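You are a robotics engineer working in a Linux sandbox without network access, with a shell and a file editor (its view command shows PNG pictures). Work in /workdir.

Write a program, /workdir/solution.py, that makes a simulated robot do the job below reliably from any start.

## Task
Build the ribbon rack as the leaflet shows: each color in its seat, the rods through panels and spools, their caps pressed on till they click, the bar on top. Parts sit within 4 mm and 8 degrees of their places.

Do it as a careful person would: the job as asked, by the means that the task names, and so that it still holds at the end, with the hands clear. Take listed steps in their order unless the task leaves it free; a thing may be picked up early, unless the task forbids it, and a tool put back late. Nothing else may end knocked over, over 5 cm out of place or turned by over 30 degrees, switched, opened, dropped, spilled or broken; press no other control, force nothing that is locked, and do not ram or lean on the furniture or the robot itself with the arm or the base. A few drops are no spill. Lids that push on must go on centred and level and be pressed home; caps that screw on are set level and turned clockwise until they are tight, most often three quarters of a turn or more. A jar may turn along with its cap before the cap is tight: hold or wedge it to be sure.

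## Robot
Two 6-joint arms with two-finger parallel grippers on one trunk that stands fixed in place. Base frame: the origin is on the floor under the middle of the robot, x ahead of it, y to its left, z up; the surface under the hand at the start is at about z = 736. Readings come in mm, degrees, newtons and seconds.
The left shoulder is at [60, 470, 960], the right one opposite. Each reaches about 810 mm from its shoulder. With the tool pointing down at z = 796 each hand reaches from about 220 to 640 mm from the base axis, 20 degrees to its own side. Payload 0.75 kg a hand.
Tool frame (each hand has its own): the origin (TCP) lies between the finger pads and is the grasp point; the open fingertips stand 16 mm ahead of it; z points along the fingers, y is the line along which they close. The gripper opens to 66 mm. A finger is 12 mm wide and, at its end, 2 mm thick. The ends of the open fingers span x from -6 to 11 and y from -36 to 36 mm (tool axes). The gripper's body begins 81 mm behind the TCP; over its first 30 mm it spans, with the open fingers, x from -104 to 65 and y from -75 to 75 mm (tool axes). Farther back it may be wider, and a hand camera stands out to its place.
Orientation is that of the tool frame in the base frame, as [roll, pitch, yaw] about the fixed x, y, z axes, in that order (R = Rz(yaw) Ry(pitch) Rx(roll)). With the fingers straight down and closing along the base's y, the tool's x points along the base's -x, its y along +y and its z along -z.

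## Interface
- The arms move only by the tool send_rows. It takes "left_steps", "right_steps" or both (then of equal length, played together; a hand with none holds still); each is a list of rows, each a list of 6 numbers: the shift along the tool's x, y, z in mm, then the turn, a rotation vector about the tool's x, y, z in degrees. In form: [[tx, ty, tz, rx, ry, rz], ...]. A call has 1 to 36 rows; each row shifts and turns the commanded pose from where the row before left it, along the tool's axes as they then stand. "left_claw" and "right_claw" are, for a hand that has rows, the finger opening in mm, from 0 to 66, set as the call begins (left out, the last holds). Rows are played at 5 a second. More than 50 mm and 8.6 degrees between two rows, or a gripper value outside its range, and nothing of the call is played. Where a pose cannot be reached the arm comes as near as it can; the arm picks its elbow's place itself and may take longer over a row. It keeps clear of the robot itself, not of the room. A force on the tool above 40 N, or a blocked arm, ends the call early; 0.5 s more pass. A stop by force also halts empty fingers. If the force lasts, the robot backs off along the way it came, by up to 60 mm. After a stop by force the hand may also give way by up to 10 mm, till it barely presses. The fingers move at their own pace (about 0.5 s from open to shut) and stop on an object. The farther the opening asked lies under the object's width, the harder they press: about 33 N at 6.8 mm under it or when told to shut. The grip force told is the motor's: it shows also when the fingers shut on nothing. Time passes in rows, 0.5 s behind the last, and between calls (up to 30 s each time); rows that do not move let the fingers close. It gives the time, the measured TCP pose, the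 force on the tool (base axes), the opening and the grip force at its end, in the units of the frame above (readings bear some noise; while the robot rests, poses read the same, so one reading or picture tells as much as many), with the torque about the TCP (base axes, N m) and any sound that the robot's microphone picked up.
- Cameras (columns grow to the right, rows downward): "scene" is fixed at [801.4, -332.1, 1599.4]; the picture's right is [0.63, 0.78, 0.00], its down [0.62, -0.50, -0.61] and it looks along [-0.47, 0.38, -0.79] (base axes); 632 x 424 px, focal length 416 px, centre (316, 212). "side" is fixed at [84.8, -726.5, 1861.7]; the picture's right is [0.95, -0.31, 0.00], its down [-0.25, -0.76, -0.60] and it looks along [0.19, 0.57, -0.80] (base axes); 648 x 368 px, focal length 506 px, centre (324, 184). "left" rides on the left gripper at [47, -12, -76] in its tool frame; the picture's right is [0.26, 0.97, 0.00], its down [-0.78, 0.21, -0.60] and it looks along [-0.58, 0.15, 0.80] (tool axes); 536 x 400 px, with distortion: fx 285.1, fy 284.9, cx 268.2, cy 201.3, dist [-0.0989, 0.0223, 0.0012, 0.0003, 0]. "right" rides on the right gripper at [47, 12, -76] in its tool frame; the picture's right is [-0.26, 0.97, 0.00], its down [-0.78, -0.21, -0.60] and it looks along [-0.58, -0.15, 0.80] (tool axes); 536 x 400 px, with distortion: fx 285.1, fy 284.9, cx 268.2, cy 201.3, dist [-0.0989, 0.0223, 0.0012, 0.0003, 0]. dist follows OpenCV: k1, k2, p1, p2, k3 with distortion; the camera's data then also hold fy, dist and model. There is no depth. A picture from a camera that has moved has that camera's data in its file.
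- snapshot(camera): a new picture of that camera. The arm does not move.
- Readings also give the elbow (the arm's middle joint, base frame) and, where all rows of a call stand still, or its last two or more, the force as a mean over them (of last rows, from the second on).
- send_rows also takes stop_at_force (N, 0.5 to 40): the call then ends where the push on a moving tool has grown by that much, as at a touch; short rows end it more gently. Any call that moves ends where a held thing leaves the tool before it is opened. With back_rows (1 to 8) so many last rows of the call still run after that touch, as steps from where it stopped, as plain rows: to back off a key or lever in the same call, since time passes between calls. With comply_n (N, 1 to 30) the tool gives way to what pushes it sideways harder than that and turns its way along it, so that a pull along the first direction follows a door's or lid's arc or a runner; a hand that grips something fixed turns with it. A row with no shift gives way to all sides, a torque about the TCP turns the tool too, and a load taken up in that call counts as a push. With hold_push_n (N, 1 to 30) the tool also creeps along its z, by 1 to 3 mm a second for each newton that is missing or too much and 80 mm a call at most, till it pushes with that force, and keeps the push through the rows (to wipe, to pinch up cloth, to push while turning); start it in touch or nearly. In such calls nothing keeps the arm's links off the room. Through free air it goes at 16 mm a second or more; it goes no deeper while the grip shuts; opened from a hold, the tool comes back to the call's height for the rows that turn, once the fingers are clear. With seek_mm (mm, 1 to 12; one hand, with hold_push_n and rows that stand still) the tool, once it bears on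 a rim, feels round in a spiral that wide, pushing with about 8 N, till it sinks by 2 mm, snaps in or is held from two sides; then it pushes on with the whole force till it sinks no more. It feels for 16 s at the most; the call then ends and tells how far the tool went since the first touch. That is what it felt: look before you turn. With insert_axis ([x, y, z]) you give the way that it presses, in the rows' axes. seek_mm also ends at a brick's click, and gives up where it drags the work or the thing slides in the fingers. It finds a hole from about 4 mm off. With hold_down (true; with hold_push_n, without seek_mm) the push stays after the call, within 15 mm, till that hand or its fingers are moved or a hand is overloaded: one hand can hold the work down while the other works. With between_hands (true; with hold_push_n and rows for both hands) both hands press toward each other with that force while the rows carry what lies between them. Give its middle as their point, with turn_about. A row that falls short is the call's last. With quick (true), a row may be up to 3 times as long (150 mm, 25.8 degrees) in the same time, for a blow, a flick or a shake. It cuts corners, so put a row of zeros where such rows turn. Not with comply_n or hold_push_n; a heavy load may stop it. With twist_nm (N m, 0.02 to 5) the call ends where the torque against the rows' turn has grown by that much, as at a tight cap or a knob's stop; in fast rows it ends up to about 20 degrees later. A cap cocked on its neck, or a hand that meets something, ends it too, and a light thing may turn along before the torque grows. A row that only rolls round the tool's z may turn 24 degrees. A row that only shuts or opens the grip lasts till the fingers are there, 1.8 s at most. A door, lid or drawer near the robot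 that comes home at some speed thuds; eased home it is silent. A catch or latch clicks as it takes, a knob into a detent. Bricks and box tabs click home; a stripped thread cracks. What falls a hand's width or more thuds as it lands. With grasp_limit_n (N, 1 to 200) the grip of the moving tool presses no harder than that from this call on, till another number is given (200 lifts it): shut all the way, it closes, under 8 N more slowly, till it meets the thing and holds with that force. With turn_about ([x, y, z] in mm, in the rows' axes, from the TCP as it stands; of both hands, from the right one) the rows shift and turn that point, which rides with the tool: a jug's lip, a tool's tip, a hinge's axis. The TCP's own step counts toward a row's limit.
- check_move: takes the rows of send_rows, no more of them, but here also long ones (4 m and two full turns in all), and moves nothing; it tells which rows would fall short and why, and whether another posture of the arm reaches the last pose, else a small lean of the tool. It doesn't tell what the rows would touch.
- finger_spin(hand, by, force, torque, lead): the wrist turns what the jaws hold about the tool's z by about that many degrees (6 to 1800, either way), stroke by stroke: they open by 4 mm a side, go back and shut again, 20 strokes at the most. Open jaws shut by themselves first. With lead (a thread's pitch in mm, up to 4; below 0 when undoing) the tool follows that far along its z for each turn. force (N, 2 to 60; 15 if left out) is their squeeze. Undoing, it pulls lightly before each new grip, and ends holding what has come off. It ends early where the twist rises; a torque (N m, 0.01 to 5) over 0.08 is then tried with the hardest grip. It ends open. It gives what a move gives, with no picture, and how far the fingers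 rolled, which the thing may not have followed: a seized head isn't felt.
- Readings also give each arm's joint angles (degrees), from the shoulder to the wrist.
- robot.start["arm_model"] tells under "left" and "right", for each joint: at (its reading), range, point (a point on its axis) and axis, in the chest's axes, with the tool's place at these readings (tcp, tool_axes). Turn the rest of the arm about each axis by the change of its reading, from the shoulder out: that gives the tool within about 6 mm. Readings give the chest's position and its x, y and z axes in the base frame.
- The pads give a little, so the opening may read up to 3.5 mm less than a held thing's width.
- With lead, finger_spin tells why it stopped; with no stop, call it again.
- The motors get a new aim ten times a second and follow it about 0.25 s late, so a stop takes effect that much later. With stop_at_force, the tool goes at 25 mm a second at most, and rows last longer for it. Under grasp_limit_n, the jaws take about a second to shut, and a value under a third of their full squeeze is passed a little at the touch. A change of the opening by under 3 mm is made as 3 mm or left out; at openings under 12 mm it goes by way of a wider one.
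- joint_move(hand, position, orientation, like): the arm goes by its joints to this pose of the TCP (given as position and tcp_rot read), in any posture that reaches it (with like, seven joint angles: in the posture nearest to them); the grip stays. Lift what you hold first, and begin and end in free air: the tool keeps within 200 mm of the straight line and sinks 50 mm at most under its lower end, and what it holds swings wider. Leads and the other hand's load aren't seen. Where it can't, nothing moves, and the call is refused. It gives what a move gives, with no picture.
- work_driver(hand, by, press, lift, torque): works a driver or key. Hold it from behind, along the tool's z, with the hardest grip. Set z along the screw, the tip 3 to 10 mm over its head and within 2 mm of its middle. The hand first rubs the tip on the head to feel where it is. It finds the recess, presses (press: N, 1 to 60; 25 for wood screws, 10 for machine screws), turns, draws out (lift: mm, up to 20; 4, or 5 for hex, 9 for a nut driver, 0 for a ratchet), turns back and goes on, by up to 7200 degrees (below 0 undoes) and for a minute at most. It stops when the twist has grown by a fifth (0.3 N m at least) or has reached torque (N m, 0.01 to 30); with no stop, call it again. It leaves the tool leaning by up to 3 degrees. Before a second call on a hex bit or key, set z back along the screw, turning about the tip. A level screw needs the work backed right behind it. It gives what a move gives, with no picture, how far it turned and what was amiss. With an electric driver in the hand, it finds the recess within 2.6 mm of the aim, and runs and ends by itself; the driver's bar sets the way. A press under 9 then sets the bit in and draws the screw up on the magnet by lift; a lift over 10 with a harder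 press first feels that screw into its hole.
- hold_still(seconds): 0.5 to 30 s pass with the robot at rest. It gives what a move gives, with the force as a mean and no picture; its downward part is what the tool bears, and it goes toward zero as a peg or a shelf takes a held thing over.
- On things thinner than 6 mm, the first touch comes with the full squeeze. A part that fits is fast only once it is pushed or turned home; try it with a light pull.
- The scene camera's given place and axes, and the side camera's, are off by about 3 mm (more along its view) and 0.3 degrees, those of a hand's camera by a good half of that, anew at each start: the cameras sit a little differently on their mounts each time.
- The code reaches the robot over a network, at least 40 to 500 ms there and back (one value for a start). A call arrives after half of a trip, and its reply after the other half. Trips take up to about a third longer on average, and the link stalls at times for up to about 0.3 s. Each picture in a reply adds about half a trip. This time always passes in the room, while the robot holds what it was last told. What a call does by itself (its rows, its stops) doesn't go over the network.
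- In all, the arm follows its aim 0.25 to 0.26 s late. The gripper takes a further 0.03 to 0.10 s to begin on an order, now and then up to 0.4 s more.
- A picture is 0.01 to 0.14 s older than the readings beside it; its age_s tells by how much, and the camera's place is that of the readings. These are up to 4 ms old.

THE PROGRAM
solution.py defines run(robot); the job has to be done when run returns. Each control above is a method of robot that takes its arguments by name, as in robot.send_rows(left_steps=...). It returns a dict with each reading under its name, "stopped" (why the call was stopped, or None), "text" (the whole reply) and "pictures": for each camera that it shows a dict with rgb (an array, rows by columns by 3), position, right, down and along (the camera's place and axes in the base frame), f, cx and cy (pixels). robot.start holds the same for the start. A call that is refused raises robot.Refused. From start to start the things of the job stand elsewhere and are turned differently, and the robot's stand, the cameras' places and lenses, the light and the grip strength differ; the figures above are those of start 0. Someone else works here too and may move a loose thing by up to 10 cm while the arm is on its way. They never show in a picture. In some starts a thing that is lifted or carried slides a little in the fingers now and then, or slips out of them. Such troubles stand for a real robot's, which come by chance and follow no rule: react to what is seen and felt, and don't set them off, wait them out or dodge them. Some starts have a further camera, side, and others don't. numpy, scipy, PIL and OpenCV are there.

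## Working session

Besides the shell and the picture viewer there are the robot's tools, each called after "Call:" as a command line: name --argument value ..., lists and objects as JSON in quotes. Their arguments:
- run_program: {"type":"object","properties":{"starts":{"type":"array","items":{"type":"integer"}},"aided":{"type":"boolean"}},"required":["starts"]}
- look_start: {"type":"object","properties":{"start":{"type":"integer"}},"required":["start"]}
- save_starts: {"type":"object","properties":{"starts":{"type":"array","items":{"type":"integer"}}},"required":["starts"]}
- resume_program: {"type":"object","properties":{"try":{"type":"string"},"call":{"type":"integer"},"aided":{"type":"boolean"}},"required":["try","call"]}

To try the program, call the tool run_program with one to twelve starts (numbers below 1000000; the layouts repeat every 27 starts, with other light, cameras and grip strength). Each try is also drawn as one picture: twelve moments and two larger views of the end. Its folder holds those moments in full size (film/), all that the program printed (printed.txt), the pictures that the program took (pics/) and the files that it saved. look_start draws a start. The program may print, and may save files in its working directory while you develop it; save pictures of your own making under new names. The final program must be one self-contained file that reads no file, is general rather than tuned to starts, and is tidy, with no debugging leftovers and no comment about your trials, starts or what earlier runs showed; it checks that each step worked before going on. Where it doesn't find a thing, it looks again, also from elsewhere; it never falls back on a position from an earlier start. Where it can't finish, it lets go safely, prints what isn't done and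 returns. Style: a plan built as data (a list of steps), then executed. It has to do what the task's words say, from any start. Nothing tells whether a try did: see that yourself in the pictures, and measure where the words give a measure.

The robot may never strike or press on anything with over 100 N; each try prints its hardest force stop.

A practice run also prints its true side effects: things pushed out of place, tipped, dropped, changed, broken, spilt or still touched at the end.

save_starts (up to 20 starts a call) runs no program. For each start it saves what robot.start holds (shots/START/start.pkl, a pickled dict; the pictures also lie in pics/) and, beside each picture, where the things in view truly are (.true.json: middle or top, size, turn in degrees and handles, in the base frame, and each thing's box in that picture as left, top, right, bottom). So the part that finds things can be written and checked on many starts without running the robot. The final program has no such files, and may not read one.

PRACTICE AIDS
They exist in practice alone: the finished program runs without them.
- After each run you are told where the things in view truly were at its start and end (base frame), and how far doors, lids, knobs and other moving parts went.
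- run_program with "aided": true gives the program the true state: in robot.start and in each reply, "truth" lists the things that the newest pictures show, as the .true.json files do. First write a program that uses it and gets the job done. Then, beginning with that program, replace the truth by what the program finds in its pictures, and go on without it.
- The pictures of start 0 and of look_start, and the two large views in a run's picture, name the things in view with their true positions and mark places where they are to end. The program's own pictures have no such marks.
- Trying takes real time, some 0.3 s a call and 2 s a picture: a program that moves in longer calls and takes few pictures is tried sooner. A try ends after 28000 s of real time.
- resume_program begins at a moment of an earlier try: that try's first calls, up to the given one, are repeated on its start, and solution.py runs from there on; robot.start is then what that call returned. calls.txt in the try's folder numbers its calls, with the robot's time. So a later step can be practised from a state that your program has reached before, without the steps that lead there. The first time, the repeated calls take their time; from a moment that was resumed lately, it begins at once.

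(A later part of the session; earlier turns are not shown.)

```bash
cd /workdir/dev; ls -la . src; wc -l src/*.py; cat src/00_head.py src/10_solids.py src/20_kit.py
```

```text
.:
total 192
drwxr-xr-x 3 agent agent 4096 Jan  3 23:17 .
drwxr-xr-x 9 agent agent 4096 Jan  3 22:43 ..
-rw-r--r-- 1 agent agent  781 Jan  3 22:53 a5.py
-rw-r--r-- 1 agent agent  652 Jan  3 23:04 a6.py
-rw-r--r-- 1 agent agent 1862 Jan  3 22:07 armfit.py
-rw-r--r-- 1 agent agent 4397 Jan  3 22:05 ba.py
-rw-r--r-- 1 agent agent 5574 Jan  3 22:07 ba_state.pkl
-rw-r--r-- 1 agent agent 4334 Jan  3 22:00 cams82.pkl
-rw-r--r-- 1 agent agent 1974 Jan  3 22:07 dims.json
-rw-r--r-- 1 agent agent  237 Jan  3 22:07 fing.json
-rw-r--r-- 1 agent agent 3146 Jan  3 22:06 fing.py
-rw-r--r-- 1 agent agent  311 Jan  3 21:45 kin.py
-rw-r--r-- 1 agent agent 1764 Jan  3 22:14 kp.py
-rw-r--r-- 1 agent agent 1969 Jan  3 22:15 kp2.py
-rw-r--r-- 1 agent agent 2521 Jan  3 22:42 lib.py
-rw-r--r-- 1 agent agent 1030 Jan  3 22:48 lk.py
-rw-r--r-- 1 agent agent 1296 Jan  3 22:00 meas0.py
-rwxr-xr-x 1 agent agent  310 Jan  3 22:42 mk.sh
-rw-r--r-- 1 agent agent 5077 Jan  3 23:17 old_choose_handover.py
-rw-r--r-- 1 agent agent 5558 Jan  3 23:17 old_reach_handover.py
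-rw-r--r-- 1 agent agent 6294 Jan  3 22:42 old_skills.py
-rw-r--r-- 1 agent agent 5875 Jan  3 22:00 pm.py
drwxr-xr-x 2 agent agent 4096 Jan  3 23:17 src
-rw-r--r-- 1 agent agent 1445 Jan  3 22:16 t_col.py
-rw-r--r-- 1 agent agent  969 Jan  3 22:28 t_find.py
-rw-r--r-- 1 agent agent 1043 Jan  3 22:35 t_find2.py
-rw-r--r-- 1 agent agent  949 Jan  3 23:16 t_p2.py
-rw-r--r-- 1 agent agent  976 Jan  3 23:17 t_plan.py
-rw-r--r-- 1 agent agent  741 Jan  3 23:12 t_top.py
-rw-r--r-- 1 agent agent  270 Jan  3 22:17 t_v.py
-rw-r--r-- 1 agent agent  583 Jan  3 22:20 t_v2.py
-rw-r--r-- 1 agent agent 2267 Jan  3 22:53 util.py
-rw-r--r-- 1 agent agent 3615 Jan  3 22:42 wrap.py
-rw-r--r-- 1 agent agent 1534 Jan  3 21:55 x1.py
-rw-r--r-- 1 agent agent 2293 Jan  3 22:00 x2.py
-rw-r--r-- 1 agent agent 1141 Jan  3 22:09 x3.py
-rw-r--r-- 1 agent agent 1002 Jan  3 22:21 x4.py
-rw-r--r-- 1 agent agent 1270 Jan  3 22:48 x5.py
-rw-r--r-- 1 agent agent 1559 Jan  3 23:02 x6.py
-rw-r--r-- 1 agent agent 4187 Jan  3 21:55 x_common.py

src:
total 104
drwxr-xr-x 2 agent agent  4096 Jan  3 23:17 .
drwxr-xr-x 3 agent agent  4096 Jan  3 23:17 ..
-rw-r--r-- 1 agent agent  2330 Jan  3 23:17 00_head.py
-rw-r--r-- 1 agent agent  2975 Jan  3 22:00 10_solids.py
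-rw-r--r-- 1 agent agent  5674 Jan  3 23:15 20_kit.py
-rw-r--r-- 1 agent agent  9928 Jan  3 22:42 30_picture.py
-rw-r--r-- 1 agent agent  2802 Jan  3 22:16 40_kin.py
-rw-r--r-- 1 agent agent  7059 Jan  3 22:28 50_world.py
-rw-r--r-- 1 agent agent 12412 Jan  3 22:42 60_sight.py
-rw-r--r-- 1 agent agent  4578 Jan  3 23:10 70_drive.py
-rw-r--r-- 1 agent agent  5155 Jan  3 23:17 72_reach.py
-rw-r--r-- 1 agent agent  3021 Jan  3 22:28 75_body.py
-rw-r--r-- 1 agent agent  8063 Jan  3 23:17 80_moves.py
-rw-r--r-- 1 agent agent  5096 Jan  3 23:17 82_choose.py
-rw-r--r-- 1 agent agent  1318 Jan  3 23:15 90_plan.py
   90 src/00_head.py
   62 src/10_solids.py
  123 src/20_kit.py
  179 src/30_picture.py
   55 src/40_kin.py
  151 src/50_world.py
  210 src/60_sight.py
   82 src/70_drive.py
   85 src/72_reach.py
   55 src/75_body.py
  145 src/80_moves.py
   79 src/82_choose.py
   25 src/90_plan.py
 1341 total
"""Builds the ribbon rack with two soft arms.

The cameras' pictures are matched against models of the parts; one Kalman filter holds the places of
all things together with the errors of the arms and the cameras. The job is the list PLAN at the end
of this file. Lengths are in mm, angles in radians, forces in N.
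"""
import collections
import contextlib
import copy
import functools
import itertools

import cv2
import numpy as np
from scipy.spatial.transform import Rotation

DEG = np.pi / 180
X, Y, Z = np.eye(3)
HANDS = ("left", "right")


class Trouble(Exception):
    """A step did not work out."""


# ---------------------------------------------------------------------------------------------------
# Rigid motions

def unit(v):
    return v / np.maximum(np.linalg.norm(v, axis=-1, keepdims=True), 1e-12)


def skew(v):
    return np.array([[0, -v[2], v[1]], [v[2], 0, -v[0]], [-v[1], v[0], 0]], float)


def shift(x=0.0, y=0.0, z=0.0):
    pose = np.eye(4)
    pose[:3, 3] = x, y, z
    return pose


def turn(axis, angle):
    k, pose = skew(axis), np.eye(4)
    pose[:3, :3] += np.sin(angle) * k + (1 - np.cos(angle)) * k @ k
    return pose


def inverse(pose):
    back = np.eye(4)
    back[:3, :3] = pose[:3, :3].T
    back[:3, 3] = -pose[:3, 3] @ pose[:3, :3]
    return back


def apply(pose, points):
    return np.asarray(points, float) @ pose[:3, :3].T + pose[:3, 3]


def from_step(step):
    """The pose that a shift followed by a rotation vector leads to."""
    pose = turn(unit(np.asarray(step[3:], float)), np.linalg.norm(step[3:]))
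    pose[:3, 3] = step[:3]
    return pose


def step_between(a, b):
    """The shift and rotation vector that lead from pose a to pose b, in the axes of a."""
    between = inverse(a) @ b
    return np.r_[between[:3, 3], Rotation.from_matrix(between[:3, :3]).as_rotvec()]


def gap_between(a, b):
    """Distance and angle between two poses."""
    step = step_between(a, b)
    return np.linalg.norm(step[:3]), np.linalg.norm(step[3:])


def adjoint(pose):
    """Maps a small step in the axes of the pose to the same motion in the axes that it is given in."""
    out = np.zeros((6, 6))
    out[:3, :3] = out[3:, 3:] = pose[:3, :3]
    out[:3, 3:] = skew(pose[:3, 3]) @ pose[:3, :3]
    return out


def heading(pose):
    return np.arctan2(pose[1, 0], pose[0, 0])


# ---------------------------------------------------------------------------------------------------
# Shapes

class Solid:
    """A convex solid spanned between two parallel polygons with equally many corners."""

    def __init__(self, first, second, stuff):
        a, b = np.array(first, float), np.array(second, float)
        a_next, b_next = np.roll(a, -1, 0), np.roll(b, -1, 0)
        self.stuff = stuff
        self.corners = np.vstack([a, b])
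        self.middle = self.corners.mean(0)
        self.radius = np.linalg.norm(self.corners - self.middle, axis=1).max()
        lid = np.cross(a[1] - a[0], a[2] - a[0])
        normals = unit(np.vstack([np.cross(b_next - a, b - a_next), lid, lid]))
        on_face = np.vstack([a, a[0], b[0]])
        self.normals = normals * np.sign(np.sum(normals * (on_face - self.middle), 1))[:, None]
        self.offsets = np.sum(self.normals * on_face, 1)
        sides, lids = self.normals[:-2], np.repeat(self.normals[-2:], len(a), 0)
        self.edges = np.stack([np.vstack([a, b, a]), np.vstack([a_next, b_next, b]),
                               np.vstack([sides] * 3), np.vstack([lids, np.roll(sides, 1, 0)])], 1)

    def hit(self, eye, rays):
        """Where unit rays from the eye enter the solid (infinite if they miss), and the normals there."""
        slopes = rays @ self.normals.T
        slopes[np.abs(slopes) < 1e-9] = 1e-9
        reach = (self.offsets - self.normals @ eye) / slopes
        entries = np.where(slopes < 0, reach, -np.inf)
        face = entries.argmax(1)
        entry = entries[np.arange(len(rays)), face]
        leave = np.where(slopes > 0, reach, np.inf).min(1)
        return np.where((entry < leave) & (entry > 0), entry, np.inf), self.normals[face]


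def prism(x0, x1, outline, stuff):
    return Solid([(x0, y, z) for y, z in outline], [(x1, y, z) for y, z in outline], stuff)


def box(xs, ys, zs, stuff):
    return prism(*xs, [(ys[0], zs[0]), (ys[1], zs[0]), (ys[1], zs[1]), (ys[0], zs[1])], stuff)


def drum(x0, x1, radius, stuff, y=0.0, z=0.0, end_radius=None):
    """A cylinder or cone along x, as a polygon of the same mean radius."""
    count = 32 if radius > 12 else 20
    angles = np.arange(count) * 2 * np.pi / count
    circle = np.c_[0 * angles, np.cos(angles), np.sin(angles)] * (1 + (np.pi / count) ** 2 / 4)
    return Solid(circle * radius + (x0, y, z), circle * (end_radius or radius) + (x1, y, z), stuff)


class Shape:
    """Solids that move together. Edges of 'bulk' solids are not looked for: these only hide others."""

    def __init__(self, solids):
        self.solids = solids
        self.middles = np.array([s.middle for s in solids])
        self.radii = np.array([s.radius for s in solids])
        self.corners = np.vstack([s.corners for s in solids])
        self.edges = np.vstack([np.zeros((0, 4, 3))] + [s.edges for s in solids if s.stuff != "bulk"])
        self.sharp = np.sum(self.edges[:, 2] * self.edges[:, 3], 1) < np.cos(25 * DEG)


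# ---------------------------------------------------------------------------------------------------
# The kit. Round parts have their axis along x; holders have their origin on the table.

COLOURS = dict(  # as multiples of the table's grey
    table=(1, 1, 1), oak=(1.04, .79, .54), pine=(1, .8, .56), white=(.88, .84, .76), slate=(.42, .43, .47),
    bore=(.25, .21, .17), slot=(.45, .3, .17), finger=(.16, .15, .13), bulk=(.16, .15, .13), cap=(.36, .8, .77),
    red=(.85, .21, .16), orange=(1.15, .6, .17), yellow=(1.1, .9, .15), green=(.39, .73, .31),
    blue=(.26, .44, .87), purple=(.53, .29, .67), pink=(1.18, .72, .83), teal=(.15, .6, .58),
    brown=(.6, .35, .2), black=(.17, .15, .15), flange=(.88, .84, .76))
STUFFS = list(COLOURS)
TABLE, BULK = STUFFS.index("table"), STUFFS.index("bulk")
PAINTED = [number for number, stuff in enumerate(STUFFS) if stuff not in ("bore", "slot", "finger", "flange")]
TABLE_LEVEL, DARK_LEVEL = 140.0, 8.0
LOG_COLOURS = np.log(np.array(list(COLOURS.values())) * TABLE_LEVEL + DARK_LEVEL)

PLATE_TOP, ROW_Y, SEAT_PITCH, PANEL_X = 18.0, 36.0, 26.2, 75.5
HOLE_Z, NOTCH_Z, PANEL_TOP, TENON_LENGTH = 22.8, 67.0, 81.0, 15.0
ROD_LENGTH, HEAD_LENGTH, BAR_NOTCH = 172.3, 17.0, 6.0
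AXIS_Z, DIVIDER_HEIGHT, CAP_X, CAP_BORE = PLATE_TOP + HOLE_Z, 13.0, 89.5, 11.0


def seats(y, z, half_length, dividers, stuff):
    """Two sloping rails with dividers between them."""
    rail = ((10.4, 0), (20.3, 0), (20.3, 7.3), (17.2, 7.3))
    ridge = ((-1.4, 0), (1.4, 0), (1.4, 10.3), (0, 13), (-1.4, 10.3))
    return ([prism(-half_length, half_length, [(y + side * a, z + b) for a, b in rail], stuff) for side in (-1, 1)]
            + [Solid(*[[(x + a, y + side * 14.2, z + b) for a, b in ridge] for side in (-1, 1)], stuff)
               for x in dividers])


def base_shape():
    solids = [box((-100, 100), (-70, 70), (0, PLATE_TOP), "oak")]
    for side in (-1, 1):
        solids.append(box(side * PANEL_X + np.r_[-5.75, 5.75], (-25.8, 25.8), (17, PLATE_TOP + 0.02), "slot"))
        solids += seats(side * ROW_Y, PLATE_TOP, 67, (np.arange(6) - 2.5) * SEAT_PITCH, "pine")
    return Shape(solids)


def spool_shape(colour):
    return Shape([drum(-10.4, 10.4, 21.7, colour), drum(-11.1, -9.7, 23, "flange"), drum(9.7, 11.1, 23, "flange"),
                  drum(-11.12, 11.12, 16.8, colour), drum(-11.14, 11.14, 9.5, "flange"),
                  drum(-11.16, 11.16, 6.2, "bore")])


def panel_shape():
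    outline = [(-66, 0), (66, 0), (66, 45.3), (40.5, NOTCH_Z), (-40.5, NOTCH_Z), (-66, 45.3)]
    solids = [prism(-5, 5, outline, "white"), box((-5, 5), (-25, 25), (-TENON_LENGTH, 0), "white")]
    for side in (-1, 1):
        ear = [(side * y, z) for y, z in ((6.75, NOTCH_Z), (40.5, NOTCH_Z), (24, PANEL_TOP), (6.75, PANEL_TOP))]
        solids += [prism(-5, 5, ear, "white"), drum(-5.02, 5.02, 4.5, "bore", side * ROW_Y, HOLE_Z)]
    return Shape(solids)


def rod_shape():
    return Shape([drum(-HEAD_LENGTH, 0, 11, "pine"), drum(-1, ROD_LENGTH - 4.3, 3.9, "pine"),
                  drum(ROD_LENGTH - 4.3, ROD_LENGTH, 3.9, "pine", end_radius=1.7)])


def cap_shape():
    return Shape([drum(-8.5, 8.5, 10.8, "cap"), drum(-8.52, 0, 4, "finger")])


def bar_shape():
    feet = ((-94, -PANEL_X - 6.2), (6.2 - PANEL_X, PANEL_X - 6.2), (PANEL_X + 6.2, 94))
    return Shape([box((-94, 94), (-6, 6), (BAR_NOTCH, 18), "oak")]
                 + [box(xs, (-6, 6), (0, BAR_NOTCH), "oak") for xs in feet])


def tray_shape():
    return Shape([box((-123, 123), (-24, 24), (0, 5), "slate")] + seats(0, 5, 119, (), "slate"))


def stand_shape():
    return Shape([box((-25, 75), (-60, 60), (0, 17.5), "slate"), box((75, 165), (-60, 60), (0, 7), "slate")])


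def cradle_shape():
    return Shape([box((-7.2, 163.5), (-40, 40), (0, 4.6), "slate")]
                 + [box((x - 4, x + 4), ys, (4.6, 21.8), "slate") for x in (16, 140.7)
                    for ys in ((-40, -30), (-22, 22), (30, 40))])


@functools.lru_cache
def finger_shape(opening):
    """Both fingers in the tool's axes, from sections given as (z, least x, most x, inner face, outer face)."""
    def piece(side, stuff, *sections):
        return Solid(*[[(x, side * (opening / 2 + y), z) for x, y in ((a, near), (b, near), (b, far), (a, far))]
                       for z, a, b, near, far in sections], stuff)

    widest = (-41, -32, 33, 3, 27)
    return Shape([solid for side in (-1, 1) for solid in (
        piece(side, "finger", (16, -0.8, 9.6, 0, 0.3), (-20, -13.4, 15.7, 3.4, 19.5)),
        piece(side, "bulk", (-15, -14, 17, 1, 19), widest),
        piece(side, "bulk", widest, (-72, -28, 28, 3, 32)))])


def tray(*colours):
    return {f"{colour} spool": shift(52 * (place - 2), 0, 28.5) for place, colour in enumerate(colours)}


PACKING = {  # what stands on the table, with the parts that come in it
    "base": {},
    "first tray": tray("teal", "yellow", "black", "red", "purple"),
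    "second tray": tray("green", "brown", "orange", "pink", "blue"),
    "stand": {"first panel": shift(0, 0, 18.4), "second panel": shift(50, 0, 18.4),
              "first cap": shift(134.8, 28.9, 18.5), "second cap": shift(134.8, -28.9, 18.5)},
    "cradle": {"first rod": shift(0, 26, 20.7), "second rod": shift(0, -26, 20.7)},
    "bar": {}}


def kind_of(name):
    return name.split()[-1]


def shape_of(name):
    makers = dict(base=base_shape, tray=tray_shape, stand=stand_shape, cradle=cradle_shape, bar=bar_shape,
                  panel=panel_shape, rod=rod_shape, cap=cap_shape, spool=lambda: spool_shape(name.split()[0]))
    return makers[kind_of(name)]()


SHAPES = {name: shape_of(name) for holder, parts in PACKING.items() for name in (holder, *parts)}
```

```bash
cd /workdir/dev; cat src/30_picture.py src/40_kin.py src/50_world.py
```

```text
# ---------------------------------------------------------------------------------------------------
# Pictures, and the outlines of shapes in them

class Picture:
    """One picture with its lens. The camera's axes are x to the right, y down and z along the view."""

    def __init__(self, data):
        self.rgb = cv2.GaussianBlur(np.asarray(data["rgb"], np.float32), (0, 0), 0.7)
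        self.size = np.array(self.rgb.shape[1::-1])
        self.focal = np.array([data["f"], data.get("fy", data["f"])], float)
        self.centre = np.array([data["cx"], data["cy"]], float) - 0.5
        self.bend = np.array(data.get("dist", np.zeros(5)), float)
        left, _, right = np.linalg.svd(np.c_[data["right"], data["down"], data["along"]])
        self.told_pose = shift(*data["position"])
        self.told_pose[:3, :3] = left @ right

    def _bent(self, flat):
        k1, k2, p1, p2, k3 = self.bend
        x, y = flat[..., 0], flat[..., 1]
        r2 = x * x + y * y
        radial = 1 + r2 * (k1 + r2 * (k2 + r2 * k3))
        return np.stack([x * radial + 2 * p1 * x * y + p2 * (r2 + 2 * x * x),
                         y * radial + p1 * (r2 + 2 * y * y) + 2 * p2 * x * y], -1)

    def project(self, points):
        """Pixels of points in the camera's axes; those behind it land far outside the picture."""
        flat = np.clip(points[..., :2] / np.maximum(points[..., 2:], 1e-3), -4, 4)
        return self._bent(flat) * self.focal + self.centre

    def rays(self, pixels):
        wanted = (pixels - self.centre) / self.focal
        flat = wanted.copy()
        for _ in range(8):
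            flat += wanted - self._bent(flat)
        return unit(np.concatenate([flat, np.ones_like(flat[..., :1])], -1))

    def shows(self, pixels, border=3):
        return np.all((pixels >= border) & (pixels <= self.size - 1 - border), -1)

    def colours(self, pixels):
        """Colours at a two-dimensional array of pixels."""
        return cv2.remap(self.rgb, pixels.astype(np.float32), None, cv2.INTER_LINEAR,
                         borderMode=cv2.BORDER_REPLICATE)


def cast(scene, rays):
    """Depth, owner, stuff and normal of what rays meet in a scene: a list of (shape, pose in the camera)."""
    depth = np.full(len(rays), np.inf)
    owner = np.full(len(rays), -1)
    stuff = np.full(len(rays), TABLE)
    normal = np.zeros((len(rays), 3))
    for number, (shape, pose) in enumerate(scene):
        middles = apply(pose, shape.middles)
        slack = np.sum(middles ** 2, 1) - shape.radii ** 2
        near = middles @ rays.T > np.where(slack > 0, np.sqrt(np.abs(slack)), -np.inf)[:, None]
        eye = inverse(pose)[:3, 3]
        for solid, mask in zip(shape.solids, near):
            chosen = np.flatnonzero(mask)
            if len(chosen):
                entry, face = solid.hit(eye, rays[chosen] @ pose[:3, :3])
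                closer = entry < depth[chosen]
                chosen = chosen[closer]
                depth[chosen], owner[chosen], stuff[chosen] = entry[closer], number, STUFFS.index(solid.stuff)
                normal[chosen] = face[closer] @ pose[:3, :3].T
    return depth, owner, stuff, normal


class Outline:
    """Points on those edges of a scene that the picture should show, and the edges found near them."""

    def __init__(self, picture, scene, wanted, spacing):
        self.picture = picture
        parts = [self._sample(number, *scene[number], spacing) for number in wanted]
        self.owner, self.points, self.tangents = map(np.concatenate, zip(*parts))
        self.pixels = picture.project(self.points)
        along = unit(picture.project(self.points + 0.1 * self.tangents) - self.pixels)
        self.across = along[:, ::-1] * (1, -1)
        count = max(1, len(self.pixels))
        self._keep(picture.shows(self.pixels))
        depth, in_front, _, _ = cast(scene, unit(self.points))
        clear = depth > np.linalg.norm(self.points, axis=1) - 0.4
        self.share_in_view = float(np.sum(clear | np.isin(in_front, wanted)) / count)
        self._keep(clear)
        _, owner_a, stuff_a, normal_a = cast(scene, picture.rays(self.pixels - 1.4 * self.across))
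        _, owner_b, stuff_b, normal_b = cast(scene, picture.rays(self.pixels + 1.4 * self.across))
        self.contrast = LOG_COLOURS[stuff_b] - LOG_COLOURS[stuff_a]
        self.bold = np.linalg.norm(self.contrast, axis=1) > 0.5
        self.outer = owner_a != owner_b
        differs = (stuff_a != stuff_b) | (np.sum(normal_a * normal_b, 1) < 0.85)
        masked = (stuff_a == BULK) | (stuff_b == BULK)
        self._keep(differs & ~masked & ((owner_a == self.owner) | (owner_b == self.owner)))

    def _keep(self, mask):
        for name, value in list(vars(self).items()):
            if isinstance(value, np.ndarray):
                setattr(self, name, value[mask])

    def _sample(self, number, shape, pose, spacing):
        starts, ends, face_a, face_b = shape.edges.transpose(1, 0, 2)
        sight = inverse(pose)[:3, 3] - (starts + ends) / 2
        front_a, front_b = np.sum(face_a * sight, 1) > 0, np.sum(face_b * sight, 1) > 0
        seen = (front_a != front_b) | (front_a & shape.sharp)
        lengths = np.linalg.norm(np.cross(ends - starts, sight), axis=1) / np.sum(sight ** 2, 1)
        marks = np.r_[0, np.cumsum(np.minimum(lengths, 2) * seen * self.picture.focal[0] / spacing)]
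        at = np.arange(0.5, marks[-1])
        edge = np.searchsorted(marks, at, "right") - 1
        share = (at - marks[edge]) / (marks[edge + 1] - marks[edge])
        run = ends[edge] - starts[edge]
        return np.full(len(at), number), apply(pose, starts[edge] + share[:, None] * run), unit(run) @ pose[:3, :3].T

    def slopes(self):
        """How many pixels each point moves across its edge per small step of its owner, in camera axes."""
        pull = np.stack([np.sum((self.picture.project(self.points + 0.01 * axis) - self.pixels) * self.across, 1)
                         for axis in np.eye(3)], 1) / 0.01
        return np.c_[pull, np.cross(self.points, pull)]

    def search(self, reach):
        """Offsets (pixels across each edge) of the best edges within reach, and their worth from 0 to 1."""
        steps = np.arange(-reach - 3, reach + 4)
        line = self.pixels[:, None] + steps[None, :, None] * self.across[:, None]
        along = self.across[:, None, ::-1] * (1.5, -1.5)
        one, other = self.picture.colours(line + along), self.picture.colours(line - along)
        profile = (one + other + self.picture.colours(line)) / 3
        rise = np.linalg.norm(profile[:, 3:-1] - profile[:, 1:-3], axis=2)
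        before, peak, after = rise[:, :-2], rise[:, 1:-1], rise[:, 2:]
        sideways = np.linalg.norm((one - other)[:, 3:-3], axis=2) / 1.5
        logs = np.log(profile + DARK_LEVEL)
        change = logs[:, 5:-1] - logs[:, 1:-5]
        amount = np.linalg.norm(change, axis=2)
        expected = np.linalg.norm(self.contrast, axis=1)[:, None]
        agreement = np.clip(np.sum(unit(change) * unit(self.contrast)[:, None], 2) * 1.3, 0, 1) ** 2
        worth = np.where(self.bold[:, None], agreement * np.tanh(amount / (0.3 * expected + 1e-6)) ** 2,
                         0.6 * np.tanh(amount / 0.2) ** 2)
        worth *= np.exp(-(sideways / (0.45 * peak + 1)) ** 2) * np.tanh(peak / 6) ** 2
        worth *= (peak > before) & (peak >= after) & self.picture.shows(line[:, 3:-3], 1)
        offsets = steps[3:-3] + np.clip(0.5 * (before - after) / np.minimum(before - 2 * peak + after, -1e-6), -1, 1)
        best = np.argsort(-worth, 1)[:, :2 + reach // 6]
        return np.take_along_axis(offsets, best, 1), np.take_along_axis(worth, best, 1)


def settle(slopes, offsets, worth, weight, start, blur, final=0.7):
    """The step, in units of its own prior spread, that best lays the outline points on found edges.

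    Returns it with the information that the edges gave and how well each point is matched.
    """
    step, eye = start.copy(), np.eye(len(start))
    for sigma in np.r_[np.geomspace(max(blur, final), final, 7), final, final]:
        misses = offsets - (slopes @ step)[:, None]
        votes = worth * np.exp(-0.5 * (misses / sigma) ** 2)
        matched = votes.sum(1)
        aim = np.sum(votes * offsets, 1) / np.maximum(matched, 1e-9)
        pull = slopes * (weight * matched / (matched + 0.25) / sigma ** 2)[:, None]
        information = pull.T @ slopes
        step = np.linalg.solve(information + eye, pull.T @ aim)
    return step, information, np.minimum(matched, 1)


def best_step(slopes, offsets, worth, weight, random):
    """Like settle, but first tries many steps that the prior allows, so as not to slip by an edge."""
    values, vectors = np.linalg.eigh(slopes.T @ (slopes * weight[:, None]) / weight.sum())
    spreads, modes = np.sqrt(np.abs(values[-8:])), vectors[:, -8:]
    some = random.choice(len(slopes), 250, p=weight / weight.sum())
    moves = (slopes[some] @ modes).astype(np.float32)
    near_offsets, near_worth = offsets[some].astype(np.float32), worth[some].astype(np.float32)
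    blur = max(1.2, 0.3 * spreads[-1])
    tries = (1.2 * random.standard_normal((900, len(spreads)))).astype(np.float32)
    while True:
        misses = near_offsets - (tries @ moves.T)[:, :, None]
        fit = (near_worth * np.maximum(0, 1 - (misses / (2 * blur)) ** 2)).max(2).mean(1)
        tries = tries[np.argsort(0.5 * np.sum(tries ** 2, 1) - 2 * weight.sum() * fit)[:30]]
        if blur <= 1.2:
            break
        scatter = np.minimum(0.6, 0.7 * blur / np.maximum(spreads, 1e-6))
        tries = np.vstack([tries] + [tries + scatter * random.standard_normal(tries.shape) for _ in range(14)])
        tries, blur = tries.astype(np.float32), max(1.2, 0.7 * blur)
    results = [settle(slopes, offsets, worth, weight, modes @ start, 2.0) for start in (tries[0], tries[3], 0 * tries[0])]
    return max(results, key=lambda result: 2 * weight @ result[2] - 0.5 * result[0] @ result[0])


# ---------------------------------------------------------------------------------------------------
# Kinematics

SIDE = dict(left=-1, right=1)
SHOULDER = dict(left=np.array([60, 470, 960.0]), right=np.array([60, -470, 960.0]))
LINKS = ((0, 0, 0), (0, 0, 0), (59.55, 0, 300), (0, 0, 200), (0, 0, 100), (0, 0, 199.75))
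MASSES = ((1, 0.8, (20, 0, 200)), (2, 0.32, (0, 0, 100)), (3, 0.41, (0, 0, 50)), (4, 0.12, (0, 0, 45)),
          (5, 0.55, (-5, 0, -95)))  # link, kg, middle


def link_frames(hand, joints):
    """The frames of the six links (the last is the tool's) and the joints' axes, in the base frame."""
    pose, frames, axes = shift(*SHOULDER[hand]), [], []
    for link, axis, angle in zip(LINKS, (SIDE[hand] * Z, Y, Y, SIDE[hand] * Z, Y, SIDE[hand] * Z), joints):
        pose = pose @ shift(*link) @ turn(axis, angle)
        frames.append(pose)
        axes.append(pose[:3, :3] @ axis)
    return np.array(frames), np.array(axes)


def tool_pose(hand, joints):
    return link_frames(hand, joints)[0][-1]


def joint_twists(hand, joints):
    """The motion in the base frame that a small turn of each joint makes, one column a joint."""
    frames, axes = link_frames(hand, joints)
    return np.c_[np.cross(frames[:, :3, 3], axes), axes].T


def gravity_torques(hand, joints):
    """What the arm's own weight does to each joint, in N m."""
    frames, axes = link_frames(hand, joints)
    torques = np.zeros(6)
    for link, mass, middle in MASSES:
        levers = apply(frames[link], middle) - frames[:link + 1, :3, 3]
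        torques[:link + 1] += np.sum(axes[:link + 1] * np.cross(levers, -9.81e-3 * mass * Z), 1)
    return torques


def joints_for(hand, poses):
    """Joint angles for one tool pose or a stack of them. Out of reach, the elbow comes out stretched."""
    wrist = poses[..., :3, 3] - LINKS[5][2] * poses[..., :3, 2] - SHOULDER[hand]
    swing, out = np.arctan2(wrist[..., 1], wrist[..., 0]), np.hypot(wrist[..., 0], wrist[..., 1])
    upper, fore, crank = np.linalg.norm(LINKS[2]), LINKS[3][2] + LINKS[4][2], np.arctan2(LINKS[2][0], LINKS[2][2])
    bend = np.arccos(np.clip((np.sum(wrist ** 2, -1) - upper ** 2 - fore ** 2) / (2 * upper * fore), -1, 1))
    lift = np.arctan2(out, wrist[..., 2]) - np.arctan2(fore * np.sin(bend), upper + fore * np.cos(bend))
    forearm = Rotation.from_euler("ZY", np.stack([swing, lift + bend], -1).reshape(-1, 2)).as_matrix()
    rest = np.swapaxes(forearm.reshape(poses[..., :3, :3].shape), -1, -2) @ poses[..., :3, :3]
    return np.stack([SIDE[hand] * swing, lift - crank, bend + crank,
                     SIDE[hand] * np.arctan2(rest[..., 1, 2], rest[..., 0, 2]),
                     np.arccos(np.clip(rest[..., 2, 2], -1, 1)),
                     SIDE[hand] * np.arctan2(rest[..., 2, 1], -rest[..., 2, 0])], -1)


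# ---------------------------------------------------------------------------------------------------
# What is known about the room

def play(mm, degrees):
    """Spreads of a pose along and about its three axes, each given as one number or as three."""
    return np.r_[np.ones(3) * mm, np.ones(3) * DEG * degrees]


CAMERAS = ("left", "right", "scene", "side")
TABLE_HEIGHT = 740.0
ARM_ERROR = np.array([1.3, 1.3, 1.3, 3.5, 3, 3.5, 0.15, 0.2]) * DEG  # joints' zeros; sag per N m of two joints
SEATED = play(0.4, 0.6)
HAND_SLACK, HAND_RATTLE = play(1.2, 0.35), play(0.35, 0.12)


class World:
    """A tree of frames with one Kalman filter over all of them and over the errors of both arms."""

    def __init__(self):
        names = ["table", *HANDS, *(f"{camera} camera" for camera in CAMERAS), *SHAPES]
        self.slot = {name: np.arange(6) + 6 * number for number, name in enumerate(names)}
        self.arm_slot = {hand: np.arange(8) + 6 * len(names) + 8 * number for number, hand in enumerate(HANDS)}
        self.covariance = np.diag(np.r_[np.zeros(6 * len(names)), ARM_ERROR, ARM_ERROR] ** 2)
        self.arm_error = {hand: np.zeros(8) for hand in HANDS}
        self.parent, self.local, self.joints, self.opening = {}, {}, {}, {}
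        self.put("table", None, shift(z=TABLE_HEIGHT), play((0, 0, 10), 0))
        for hand in HANDS:
            self.put(hand, None, np.eye(4), HAND_SLACK)

    def copy(self):
        return copy.deepcopy(self)

    def become(self, other):
        vars(self).update(vars(other.copy()))

    def put(self, name, parent, local, spread):
        """Places a frame anew, forgetting what was known about it."""
        self.parent[name], self.local[name] = parent, local
        self.covariance[self.slot[name]] = self.covariance[:, self.slot[name]] = 0
        self.loosen(name, spread)

    def forget(self, name):
        self.parent.pop(name, None)

    def loosen(self, name, spread, about=np.eye(4)):
        """Allows for a motion of that spread, in the axes of a pose that is given in the frame."""
        root = adjoint(about) * spread
        self.covariance[np.ix_(self.slot[name], self.slot[name])] += root @ root.T

    def lineage(self, name):
        """The frame and those that carry it; empty if its place is not known."""
        line = []
        while name in self.parent:
            line.append(name)
            name = self.parent[name]
        return line if name is None else []

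    def things(self, within=None):
        """The things whose place is known, or those of them that a frame carries (itself included)."""
        return [name for name in SHAPES if (within or name) in self.lineage(name)]

    def shape(self, name):
        return finger_shape(round(self.opening[name], 1)) if name in HANDS else SHAPES[name]

    def _error_terms(self, hand, joints):
        return np.c_[np.eye(6), np.diag(gravity_torques(hand, joints))[:, 1:3]]

    def true_joints(self, hand, readings):
        return readings + self._error_terms(hand, readings) @ self.arm_error[hand]

    def readings_for(self, hand, pose):
        """The joint readings at which the tool truly has that pose."""
        true = joints_for(hand, pose @ inverse(self.local[hand]))
        readings = true.copy()
        for _ in range(2):
            readings += true - self.true_joints(hand, readings)
        return readings

    def pose(self, name, seen_from=None):
        pose = np.eye(4)
        for frame in self.lineage(name):
            pose = self.local[frame] @ pose
            if frame in HANDS:
                pose = tool_pose(frame, self.true_joints(frame, self.joints[frame])) @ pose
        return inverse(self.pose(seen_from)) @ pose if seen_from else pose

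    def slopes(self, name):
        """How the frame moves in the base frame with each of the filter's unknowns."""
        slopes = np.zeros((6, len(self.covariance)))
        for frame in self.lineage(name):
            slopes[:, self.slot[frame]] = adjoint(self.pose(frame))
            if frame in HANDS:
                twists = joint_twists(frame, self.true_joints(frame, self.joints[frame]))
                slopes[:, self.arm_slot[frame]] = twists @ self._error_terms(frame, self.joints[frame])
        return slopes

    def _relative_slopes(self, name, other):
        return adjoint(inverse(self.pose(name))) @ (self.slopes(name) - self.slopes(other))

    def doubt(self, name, other):
        """The spread in mm of a frame's place as seen from another."""
        slopes = self._relative_slopes(name, other)[:3]
        return np.sqrt(np.trace(slopes @ self.covariance @ slopes.T))

    def _redefine(self, name, rows):
        change = np.eye(len(self.covariance))
        change[self.slot[name]] = rows
        self.covariance = change @ self.covariance @ change.T

    def hand_over(self, name, parent, symmetry=np.eye(4)):
        """From now on the thing moves with that parent. Its frame may be turned by one of its symmetries."""
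        self._redefine(name, adjoint(inverse(symmetry)) @ self._relative_slopes(name, parent))
        self.local[name] = self.pose(name, parent) @ symmetry
        self.parent[name] = parent

    def read_arm(self, hand, joints, opening):
        """Takes new readings. The farther the arm went, the less of the hand's known slack still holds."""
        way = np.linalg.norm(joints - self.joints.get(hand, joints))
        self.joints[hand], self.opening[hand] = joints, opening
        if way > 0.25 * DEG:
            kept = np.exp(-way / (60 * DEG))
            self._redefine(hand, kept * np.eye(len(self.covariance))[self.slot[hand]])
            self.local[hand] = from_step(kept * step_between(np.eye(4), self.local[hand]))
            self.loosen(hand, np.sqrt((1 - kept ** 2) * HAND_SLACK ** 2 + HAND_RATTLE ** 2))

    def correct(self, step):
        for name in self.local:
            self.local[name] = self.local[name] @ from_step(step[self.slot[name]])
        for hand in HANDS:
            self.arm_error[hand] = self.arm_error[hand] + step[self.arm_slot[hand]]

    def modes(self, slopes):
        """Independent changes of the unknowns, each of one spread, that span what those slopes can show."""
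        values, vectors = np.linalg.eigh(slopes @ self.covariance @ slopes.T)
        shown = values > 1e-5
        return self.covariance @ slopes.T @ vectors[:, shown] / np.sqrt(values[shown])

    def learn(self, modes, information):
        eye = np.eye(len(information))
        self.covariance = self.covariance - modes @ (eye - np.linalg.inv(eye + information)) @ modes.T

    def tie(self, name, other, pose, spread):
        """Takes in that the frame has that pose in the other one, to within that spread."""
        slopes = self._relative_slopes(name, other) / spread[:, None]
        modes = self.modes(slopes)
        pull = slopes @ modes
        miss = step_between(self.pose(name, other), pose) / spread
        self.correct(modes @ np.linalg.solve(np.eye(modes.shape[1]) + pull.T @ pull, pull.T @ miss))
        self.learn(modes, pull.T @ pull)
```

```bash
cd /workdir/dev; cat src/60_sight.py
```

```text
# ---------------------------------------------------------------------------------------------------
# Seeing

WORK_AREA = np.array([[170, -750], [760, 1000]])
TONES = np.array([[1, 1, 1], [1, 0, -1], [-1, 2, -1]]) / [[3], [2], [4]]  # brightness and two kinds of hue


def in_work_area(points):
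    return np.all((points[..., :2] > WORK_AREA[0]) & (points[..., :2] < WORK_AREA[1]), -1)


def grid(low, high, step):
    return np.stack(np.meshgrid(np.arange(low[0], high[0], step), np.arange(low[1], high[1], step)), -1)


def fair_shares(stuffs):
    """Weights for samples that give small patches of a colour a say."""
    weights = np.bincount(stuffs)[stuffs] ** -0.5
    return weights / weights.sum()


def surface_samples(pieces, random):
    """Points, normals and stuffs on (shape, pose) pieces that stand on the table, and on the table round them."""
    corners = np.vstack([apply(pose, shape.corners) for shape, pose in pieces])
    middle, size = (corners.min(0) + corners.max(0)) / 2, np.linalg.norm(np.ptp(corners, axis=0)) / 2 + 20
    rays = unit(np.insert(grid((-size, -size), (size, size), 2.5), 2, 3000, axis=-1))
    flat, found = rays.reshape(-1, 3), []
    for slant, side in ((45, 45), (45, 135), (45, 225), (45, 315), (0, 0)):
        eye = shift(*middle) @ turn(Z, side * DEG) @ turn(X, np.pi - slant * DEG) @ shift(z=-3000)
        depth, owner, stuff, normal = cast([(shape, inverse(eye) @ pose) for shape, pose in pieces], flat)
        depth[owner < 0] = eye[2, 3] / flat[owner < 0, 2]
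        samples = np.c_[apply(eye, flat * depth[:, None]), normal @ eye[:3, :3].T + np.outer(owner < 0, Z), stuff]
        found.append(samples[(owner >= 0) & np.isin(stuff, PAINTED)])
    away = cv2.distanceTransform((owner < 0).reshape(rays.shape[:2]).astype(np.uint8), cv2.DIST_L2, 3).ravel()
    found, around = np.vstack(found), samples[(away > 2) & (away < 6)]
    chosen = np.vstack([random.choice(found, 130, p=fair_shares(found[:, 6].astype(int))), random.choice(around, 50)])
    return chosen[:, :3], chosen[:, 3:6], chosen[:, 6].astype(int)


class Sight:
    """Compares one picture with a world, and corrects the world by it."""

    def __init__(self, camera, picture):
        self.frame, self.picture = f"{camera} camera", picture
        self.random = np.random.default_rng(0)
        self.likeness = None

    def _scene(self, world):
        names = [*HANDS, *world.things()]
        to_camera = inverse(world.pose(self.frame))
        return names, [(world.shape(name), to_camera @ world.pose(name)) for name in names]

    def _outline(self, world, wanted):
        """The outline of the wanted things, which of them each point belongs to, and the points' weights."""
        names, scene = self._scene(world)
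        numbers = [names.index(name) for name in wanted]
        outline = Outline(self.picture, scene, numbers, spacing=3)
        member = np.argmax(outline.owner[:, None] == numbers, 1)
        weight = np.where(outline.bold, 0.15, 0.05)
        return outline, member, weight / np.maximum(1, np.bincount(member, weight, len(wanted)) / 25)[member]

    def _window(self, world, names, margin=0):
        """The corners of the part of the picture that those things lie in."""
        pixels = np.vstack([self.picture.project(apply(world.pose(name, self.frame), world.shape(name).corners))
                            for name in names])
        return np.clip([pixels.min(0) - margin, pixels.max(0) + margin], 0, self.picture.size - 1)

    def fit(self, world, wanted):
        """Lays the wanted things' outlines on the picture's edges."""
        wanted = [name for name in wanted if np.ptp(self._window(world, [name]), axis=0).min() > 2]
        if not wanted:
            return
        own = world.slopes(self.frame)
        to_camera = adjoint(inverse(world.pose(self.frame)))
        motions = np.array([to_camera @ (world.slopes(name) - own) for name in wanted])
        modes = world.modes(np.vstack(motions * np.repeat([1, 100], 3)[:, None]))
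        motions, step, information = motions @ modes, np.zeros(modes.shape[1]), None
        for attempt in range(4):
            outline, member, weight = self._outline(world, wanted)
            if len(member) < 12:
                break
            slopes = np.einsum("ni,nij->nj", outline.slopes(), motions[member])
            spread = np.percentile(np.linalg.norm(slopes, axis=1), 80) if attempt == 0 else 1.5
            offsets, worth = outline.search(int(np.clip(3 * spread, 5, 60)))
            offsets += (slopes @ step)[:, None]
            if spread > 2:
                better, information, _ = best_step(slopes, offsets, worth, weight, self.random)
            else:
                better, information, _ = settle(slopes, offsets, worth, weight, step, spread + 0.5)
            world.correct(modes @ (better - step))
            moved, step = np.abs(slopes @ (better - step)).max(), better
            if moved < 1.5:
                break
        if information is not None:
            world.learn(modes, information)

    def edge_match(self, world, wanted):
        """How much of the things' outer outline the picture bears out (0 to 1), and how much is in view."""
        outline, _, weight = self._outline(world, wanted)
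        if not outline.outer.any():
            return 0.0, 0.0
        offsets, worth = outline.search(4)
        matched = np.sum(worth * np.exp(-0.5 * (offsets / 1.1) ** 2), 1) / np.where(outline.bold, 0.7, 0.4)
        return np.average(np.minimum(matched, 1), weights=weight * outline.outer), outline.share_in_view

    def _on_level(self, world, pixels, height):
        """Where rays through the pixels meet the level of that height, in the table's frame."""
        eye = world.pose(self.frame, "table")
        rays = self.picture.rays(pixels) @ eye[:3, :3].T
        return eye[:3, 3] + rays * (eye[2, 3] - height) / np.maximum(-rays[..., 2:], 1e-3)

    def _table_colour(self, world):
        """The middle colour of what is bright and not a known thing, in the work area or next to such things."""
        pixels = grid((0, 0), self.picture.size, 8)
        owner = cast(self._scene(world)[1], self.picture.rays(pixels.reshape(-1, 2)))[1].reshape(pixels.shape[:2])
        beside = cv2.dilate((owner >= len(HANDS)).astype(np.uint8), np.ones((7, 7))) > 0
        region = (beside if beside.sum() > 300 else in_work_area(self._on_level(world, pixels, 0))) & (owner < 0)
        seen = self.picture.colours(pixels)[region | ~region.any()]
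        return np.median(seen[seen[:, 2] >= 0.65 * np.percentile(seen[:, 2], 90)], 0) + 1

    def _likeness(self, world):
        """For each stuff, a map from 0 to 1 of how much each pixel looks like it."""
        if self.likeness is None:
            relative = self.picture.rgb / self._table_colour(world)
            tones = (np.log(relative * TABLE_LEVEL + DARK_LEVEL) @ TONES.T).astype(np.float32)
            costs = []
            for stuff, tone in zip(STUFFS, LOG_COLOURS @ TONES.T):
                hue = np.linalg.norm(tone[1:])
                spread = np.array([0.25 if stuff == "table" else 0.4, 0.04 + 0.22 * hue, 0.025 + 0.08 * hue])
                costs.append((tones - tone.astype(np.float32)) ** 2 @ (0.5 / spread ** 2) + np.log(spread.prod()))
            self.likeness = np.exp(np.minimum(np.min(costs, 0), -1.0) - costs).astype(np.float32)
            self.likeness[TABLE] = np.maximum(self.likeness[TABLE], 0.9 * self.likeness[STUFFS.index("white")])
        return self.likeness

    def colour_match(self, world, wanted):
        """How well the things' colours are where they should be, and how bare the table is round them (0 to 1)."""
        names, scene = self._scene(world)
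        low, high = self._window(world, wanted, margin=10).astype(int)
        stride = 1 + int(np.sqrt(np.prod(high - low)) / 70)
        pixels = grid(low, high + 1, stride)
        _, owner, stuff, _ = cast(scene, self.picture.rays(pixels.reshape(-1, 2)))
        likeness = self._likeness(world)[stuff, pixels[..., 1].ravel(), pixels[..., 0].ravel()]
        own = np.isin(owner, [names.index(name) for name in wanted])
        away = cv2.distanceTransform((~own).reshape(pixels.shape[:2]).astype(np.uint8), cv2.DIST_L2, 3).ravel()
        own &= np.isin(stuff, PAINTED)
        around = (owner < 0) & (away > 2.5 / stride) & (away < 6 / stride + 1)
        return (likeness[own] @ fair_shares(stuff[own]) if own.any() else 0.0,
                likeness[around].mean() if around.any() else 0.0)

    def likely_places(self, world, pieces):
        """Up to three poses on the table at which pieces that are not yet in the world may stand."""
        points, normals, stuffs = surface_samples(pieces, self.random)
        inside = stuffs != TABLE
        pixels = grid((0, 0), self.picture.size, 3)
        taken = cast(self._scene(world)[1], self.picture.rays(pixels.reshape(-1, 2)))[1].reshape(pixels.shape[:2]) >= 0
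        likeness, eye = self._likeness(world), world.pose(self.frame, "table")

        def scores(places):
            turns = Rotation.from_rotvec(places[:, 2:] * Z).as_matrix().transpose(0, 2, 1)
            at = points @ turns + (places * (1, 1, 0))[:, None]
            facing = np.maximum(np.sum(normals @ turns * unit(eye[:3, 3] - at[:, :1]), -1), 1e-3)
            seen = self.picture.project(apply(inverse(eye), at))
            column, row = np.clip(seen + 0.5, 0, self.picture.size - 1).astype(int).transpose(2, 0, 1)
            good = np.where(self.picture.shows(seen) & ~taken[row // 3, column // 3],
                            likeness[stuffs, row, column], np.where(inside, 0.2, 0.7))
            return (np.average(good[:, inside], 1, facing[:, inside]) * (0.1 + 0.9 * good[:, ~inside].mean(1) ** 2)
                    * in_work_area(places))

        def turned_round(places):
            across = points[:, 0].min() + points[:, 0].max()
            return places + np.c_[across * np.cos(places[:, 2]), across * np.sin(places[:, 2]), [np.pi] * len(places)]

        seeds = []
        for sample in np.flatnonzero(inside)[:24]:
            spots = self._on_level(world, pixels, points[sample, 2])
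            worth = likeness[stuffs[sample], ::3, ::3] ** 2 * (in_work_area(spots) & ~taken) + 1e-9
            spots = self.random.choice(spots.reshape(-1, 3), 300, p=worth.ravel() / worth.sum())
            turns = Rotation.from_rotvec(self.random.uniform(-np.pi, np.pi, (300, 1)) * Z)
            seeds.append(np.c_[(spots - turns.apply(points[sample]))[:, :2], turns.as_rotvec()[:, 2]])
        places, lever = np.vstack(seeds), np.array([1, 1, np.abs(points[:, :2]).max()])
        values = scores(places)
        for count, scatter in ((400, 14), (300, 10), (200, 8), (100, 6), (100, 4), (60, 3)):
            places = places[np.argsort(-values)[:count]]
            places[count // 2:] = turned_round(places[:count // 2])
            tries = places + np.insert(self.random.normal(0, scatter, (9, count, 3)), 0, 0, axis=0) / lever
            tried = scores(tries.reshape(-1, 3)).reshape(10, count)
            places, values = tries[tried.argmax(0), np.arange(count)], tried.max(0)
        best = []
        while len(best) < 3 and values.max() > 0.15:
            place = places[values.argmax()]
            best.append(shift(*place[:2]) @ turn(Z, place[2]))
            values[(np.linalg.norm((places - place)[:, :2], axis=1) < 35) & (np.cos(places[:, 2] - place[2]) > 0.8)] = 0
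        return best

    def guesses(self, world, name, contents, resting):
        """Copies of the world that have the thing on the table, each with how well the picture bears it out."""
        pieces = [(SHAPES[name], resting)] + [(SHAPES[part], resting @ pose) for part, pose in contents.items()]
        for place in self.likely_places(world, pieces):
            guess = world.copy()
            guess.put(name, "table", place @ resting, play(0, 0))
            guess.loosen(name, play((80, 80, 0), (0, 0, 20)), inverse(resting))
            guess.tie(name, self.frame, guess.pose(name, self.frame), play(12, 8))
            for part, pose in contents.items():
                guess.put(part, name, pose, SEATED)
            self.fit(guess, guess.things(name))
            edges, in_view = self.edge_match(guess, guess.things(name))
            colours, bare = self.colour_match(guess, guess.things(name))
            yield edges * colours * bare ** 2 * in_view, guess
```

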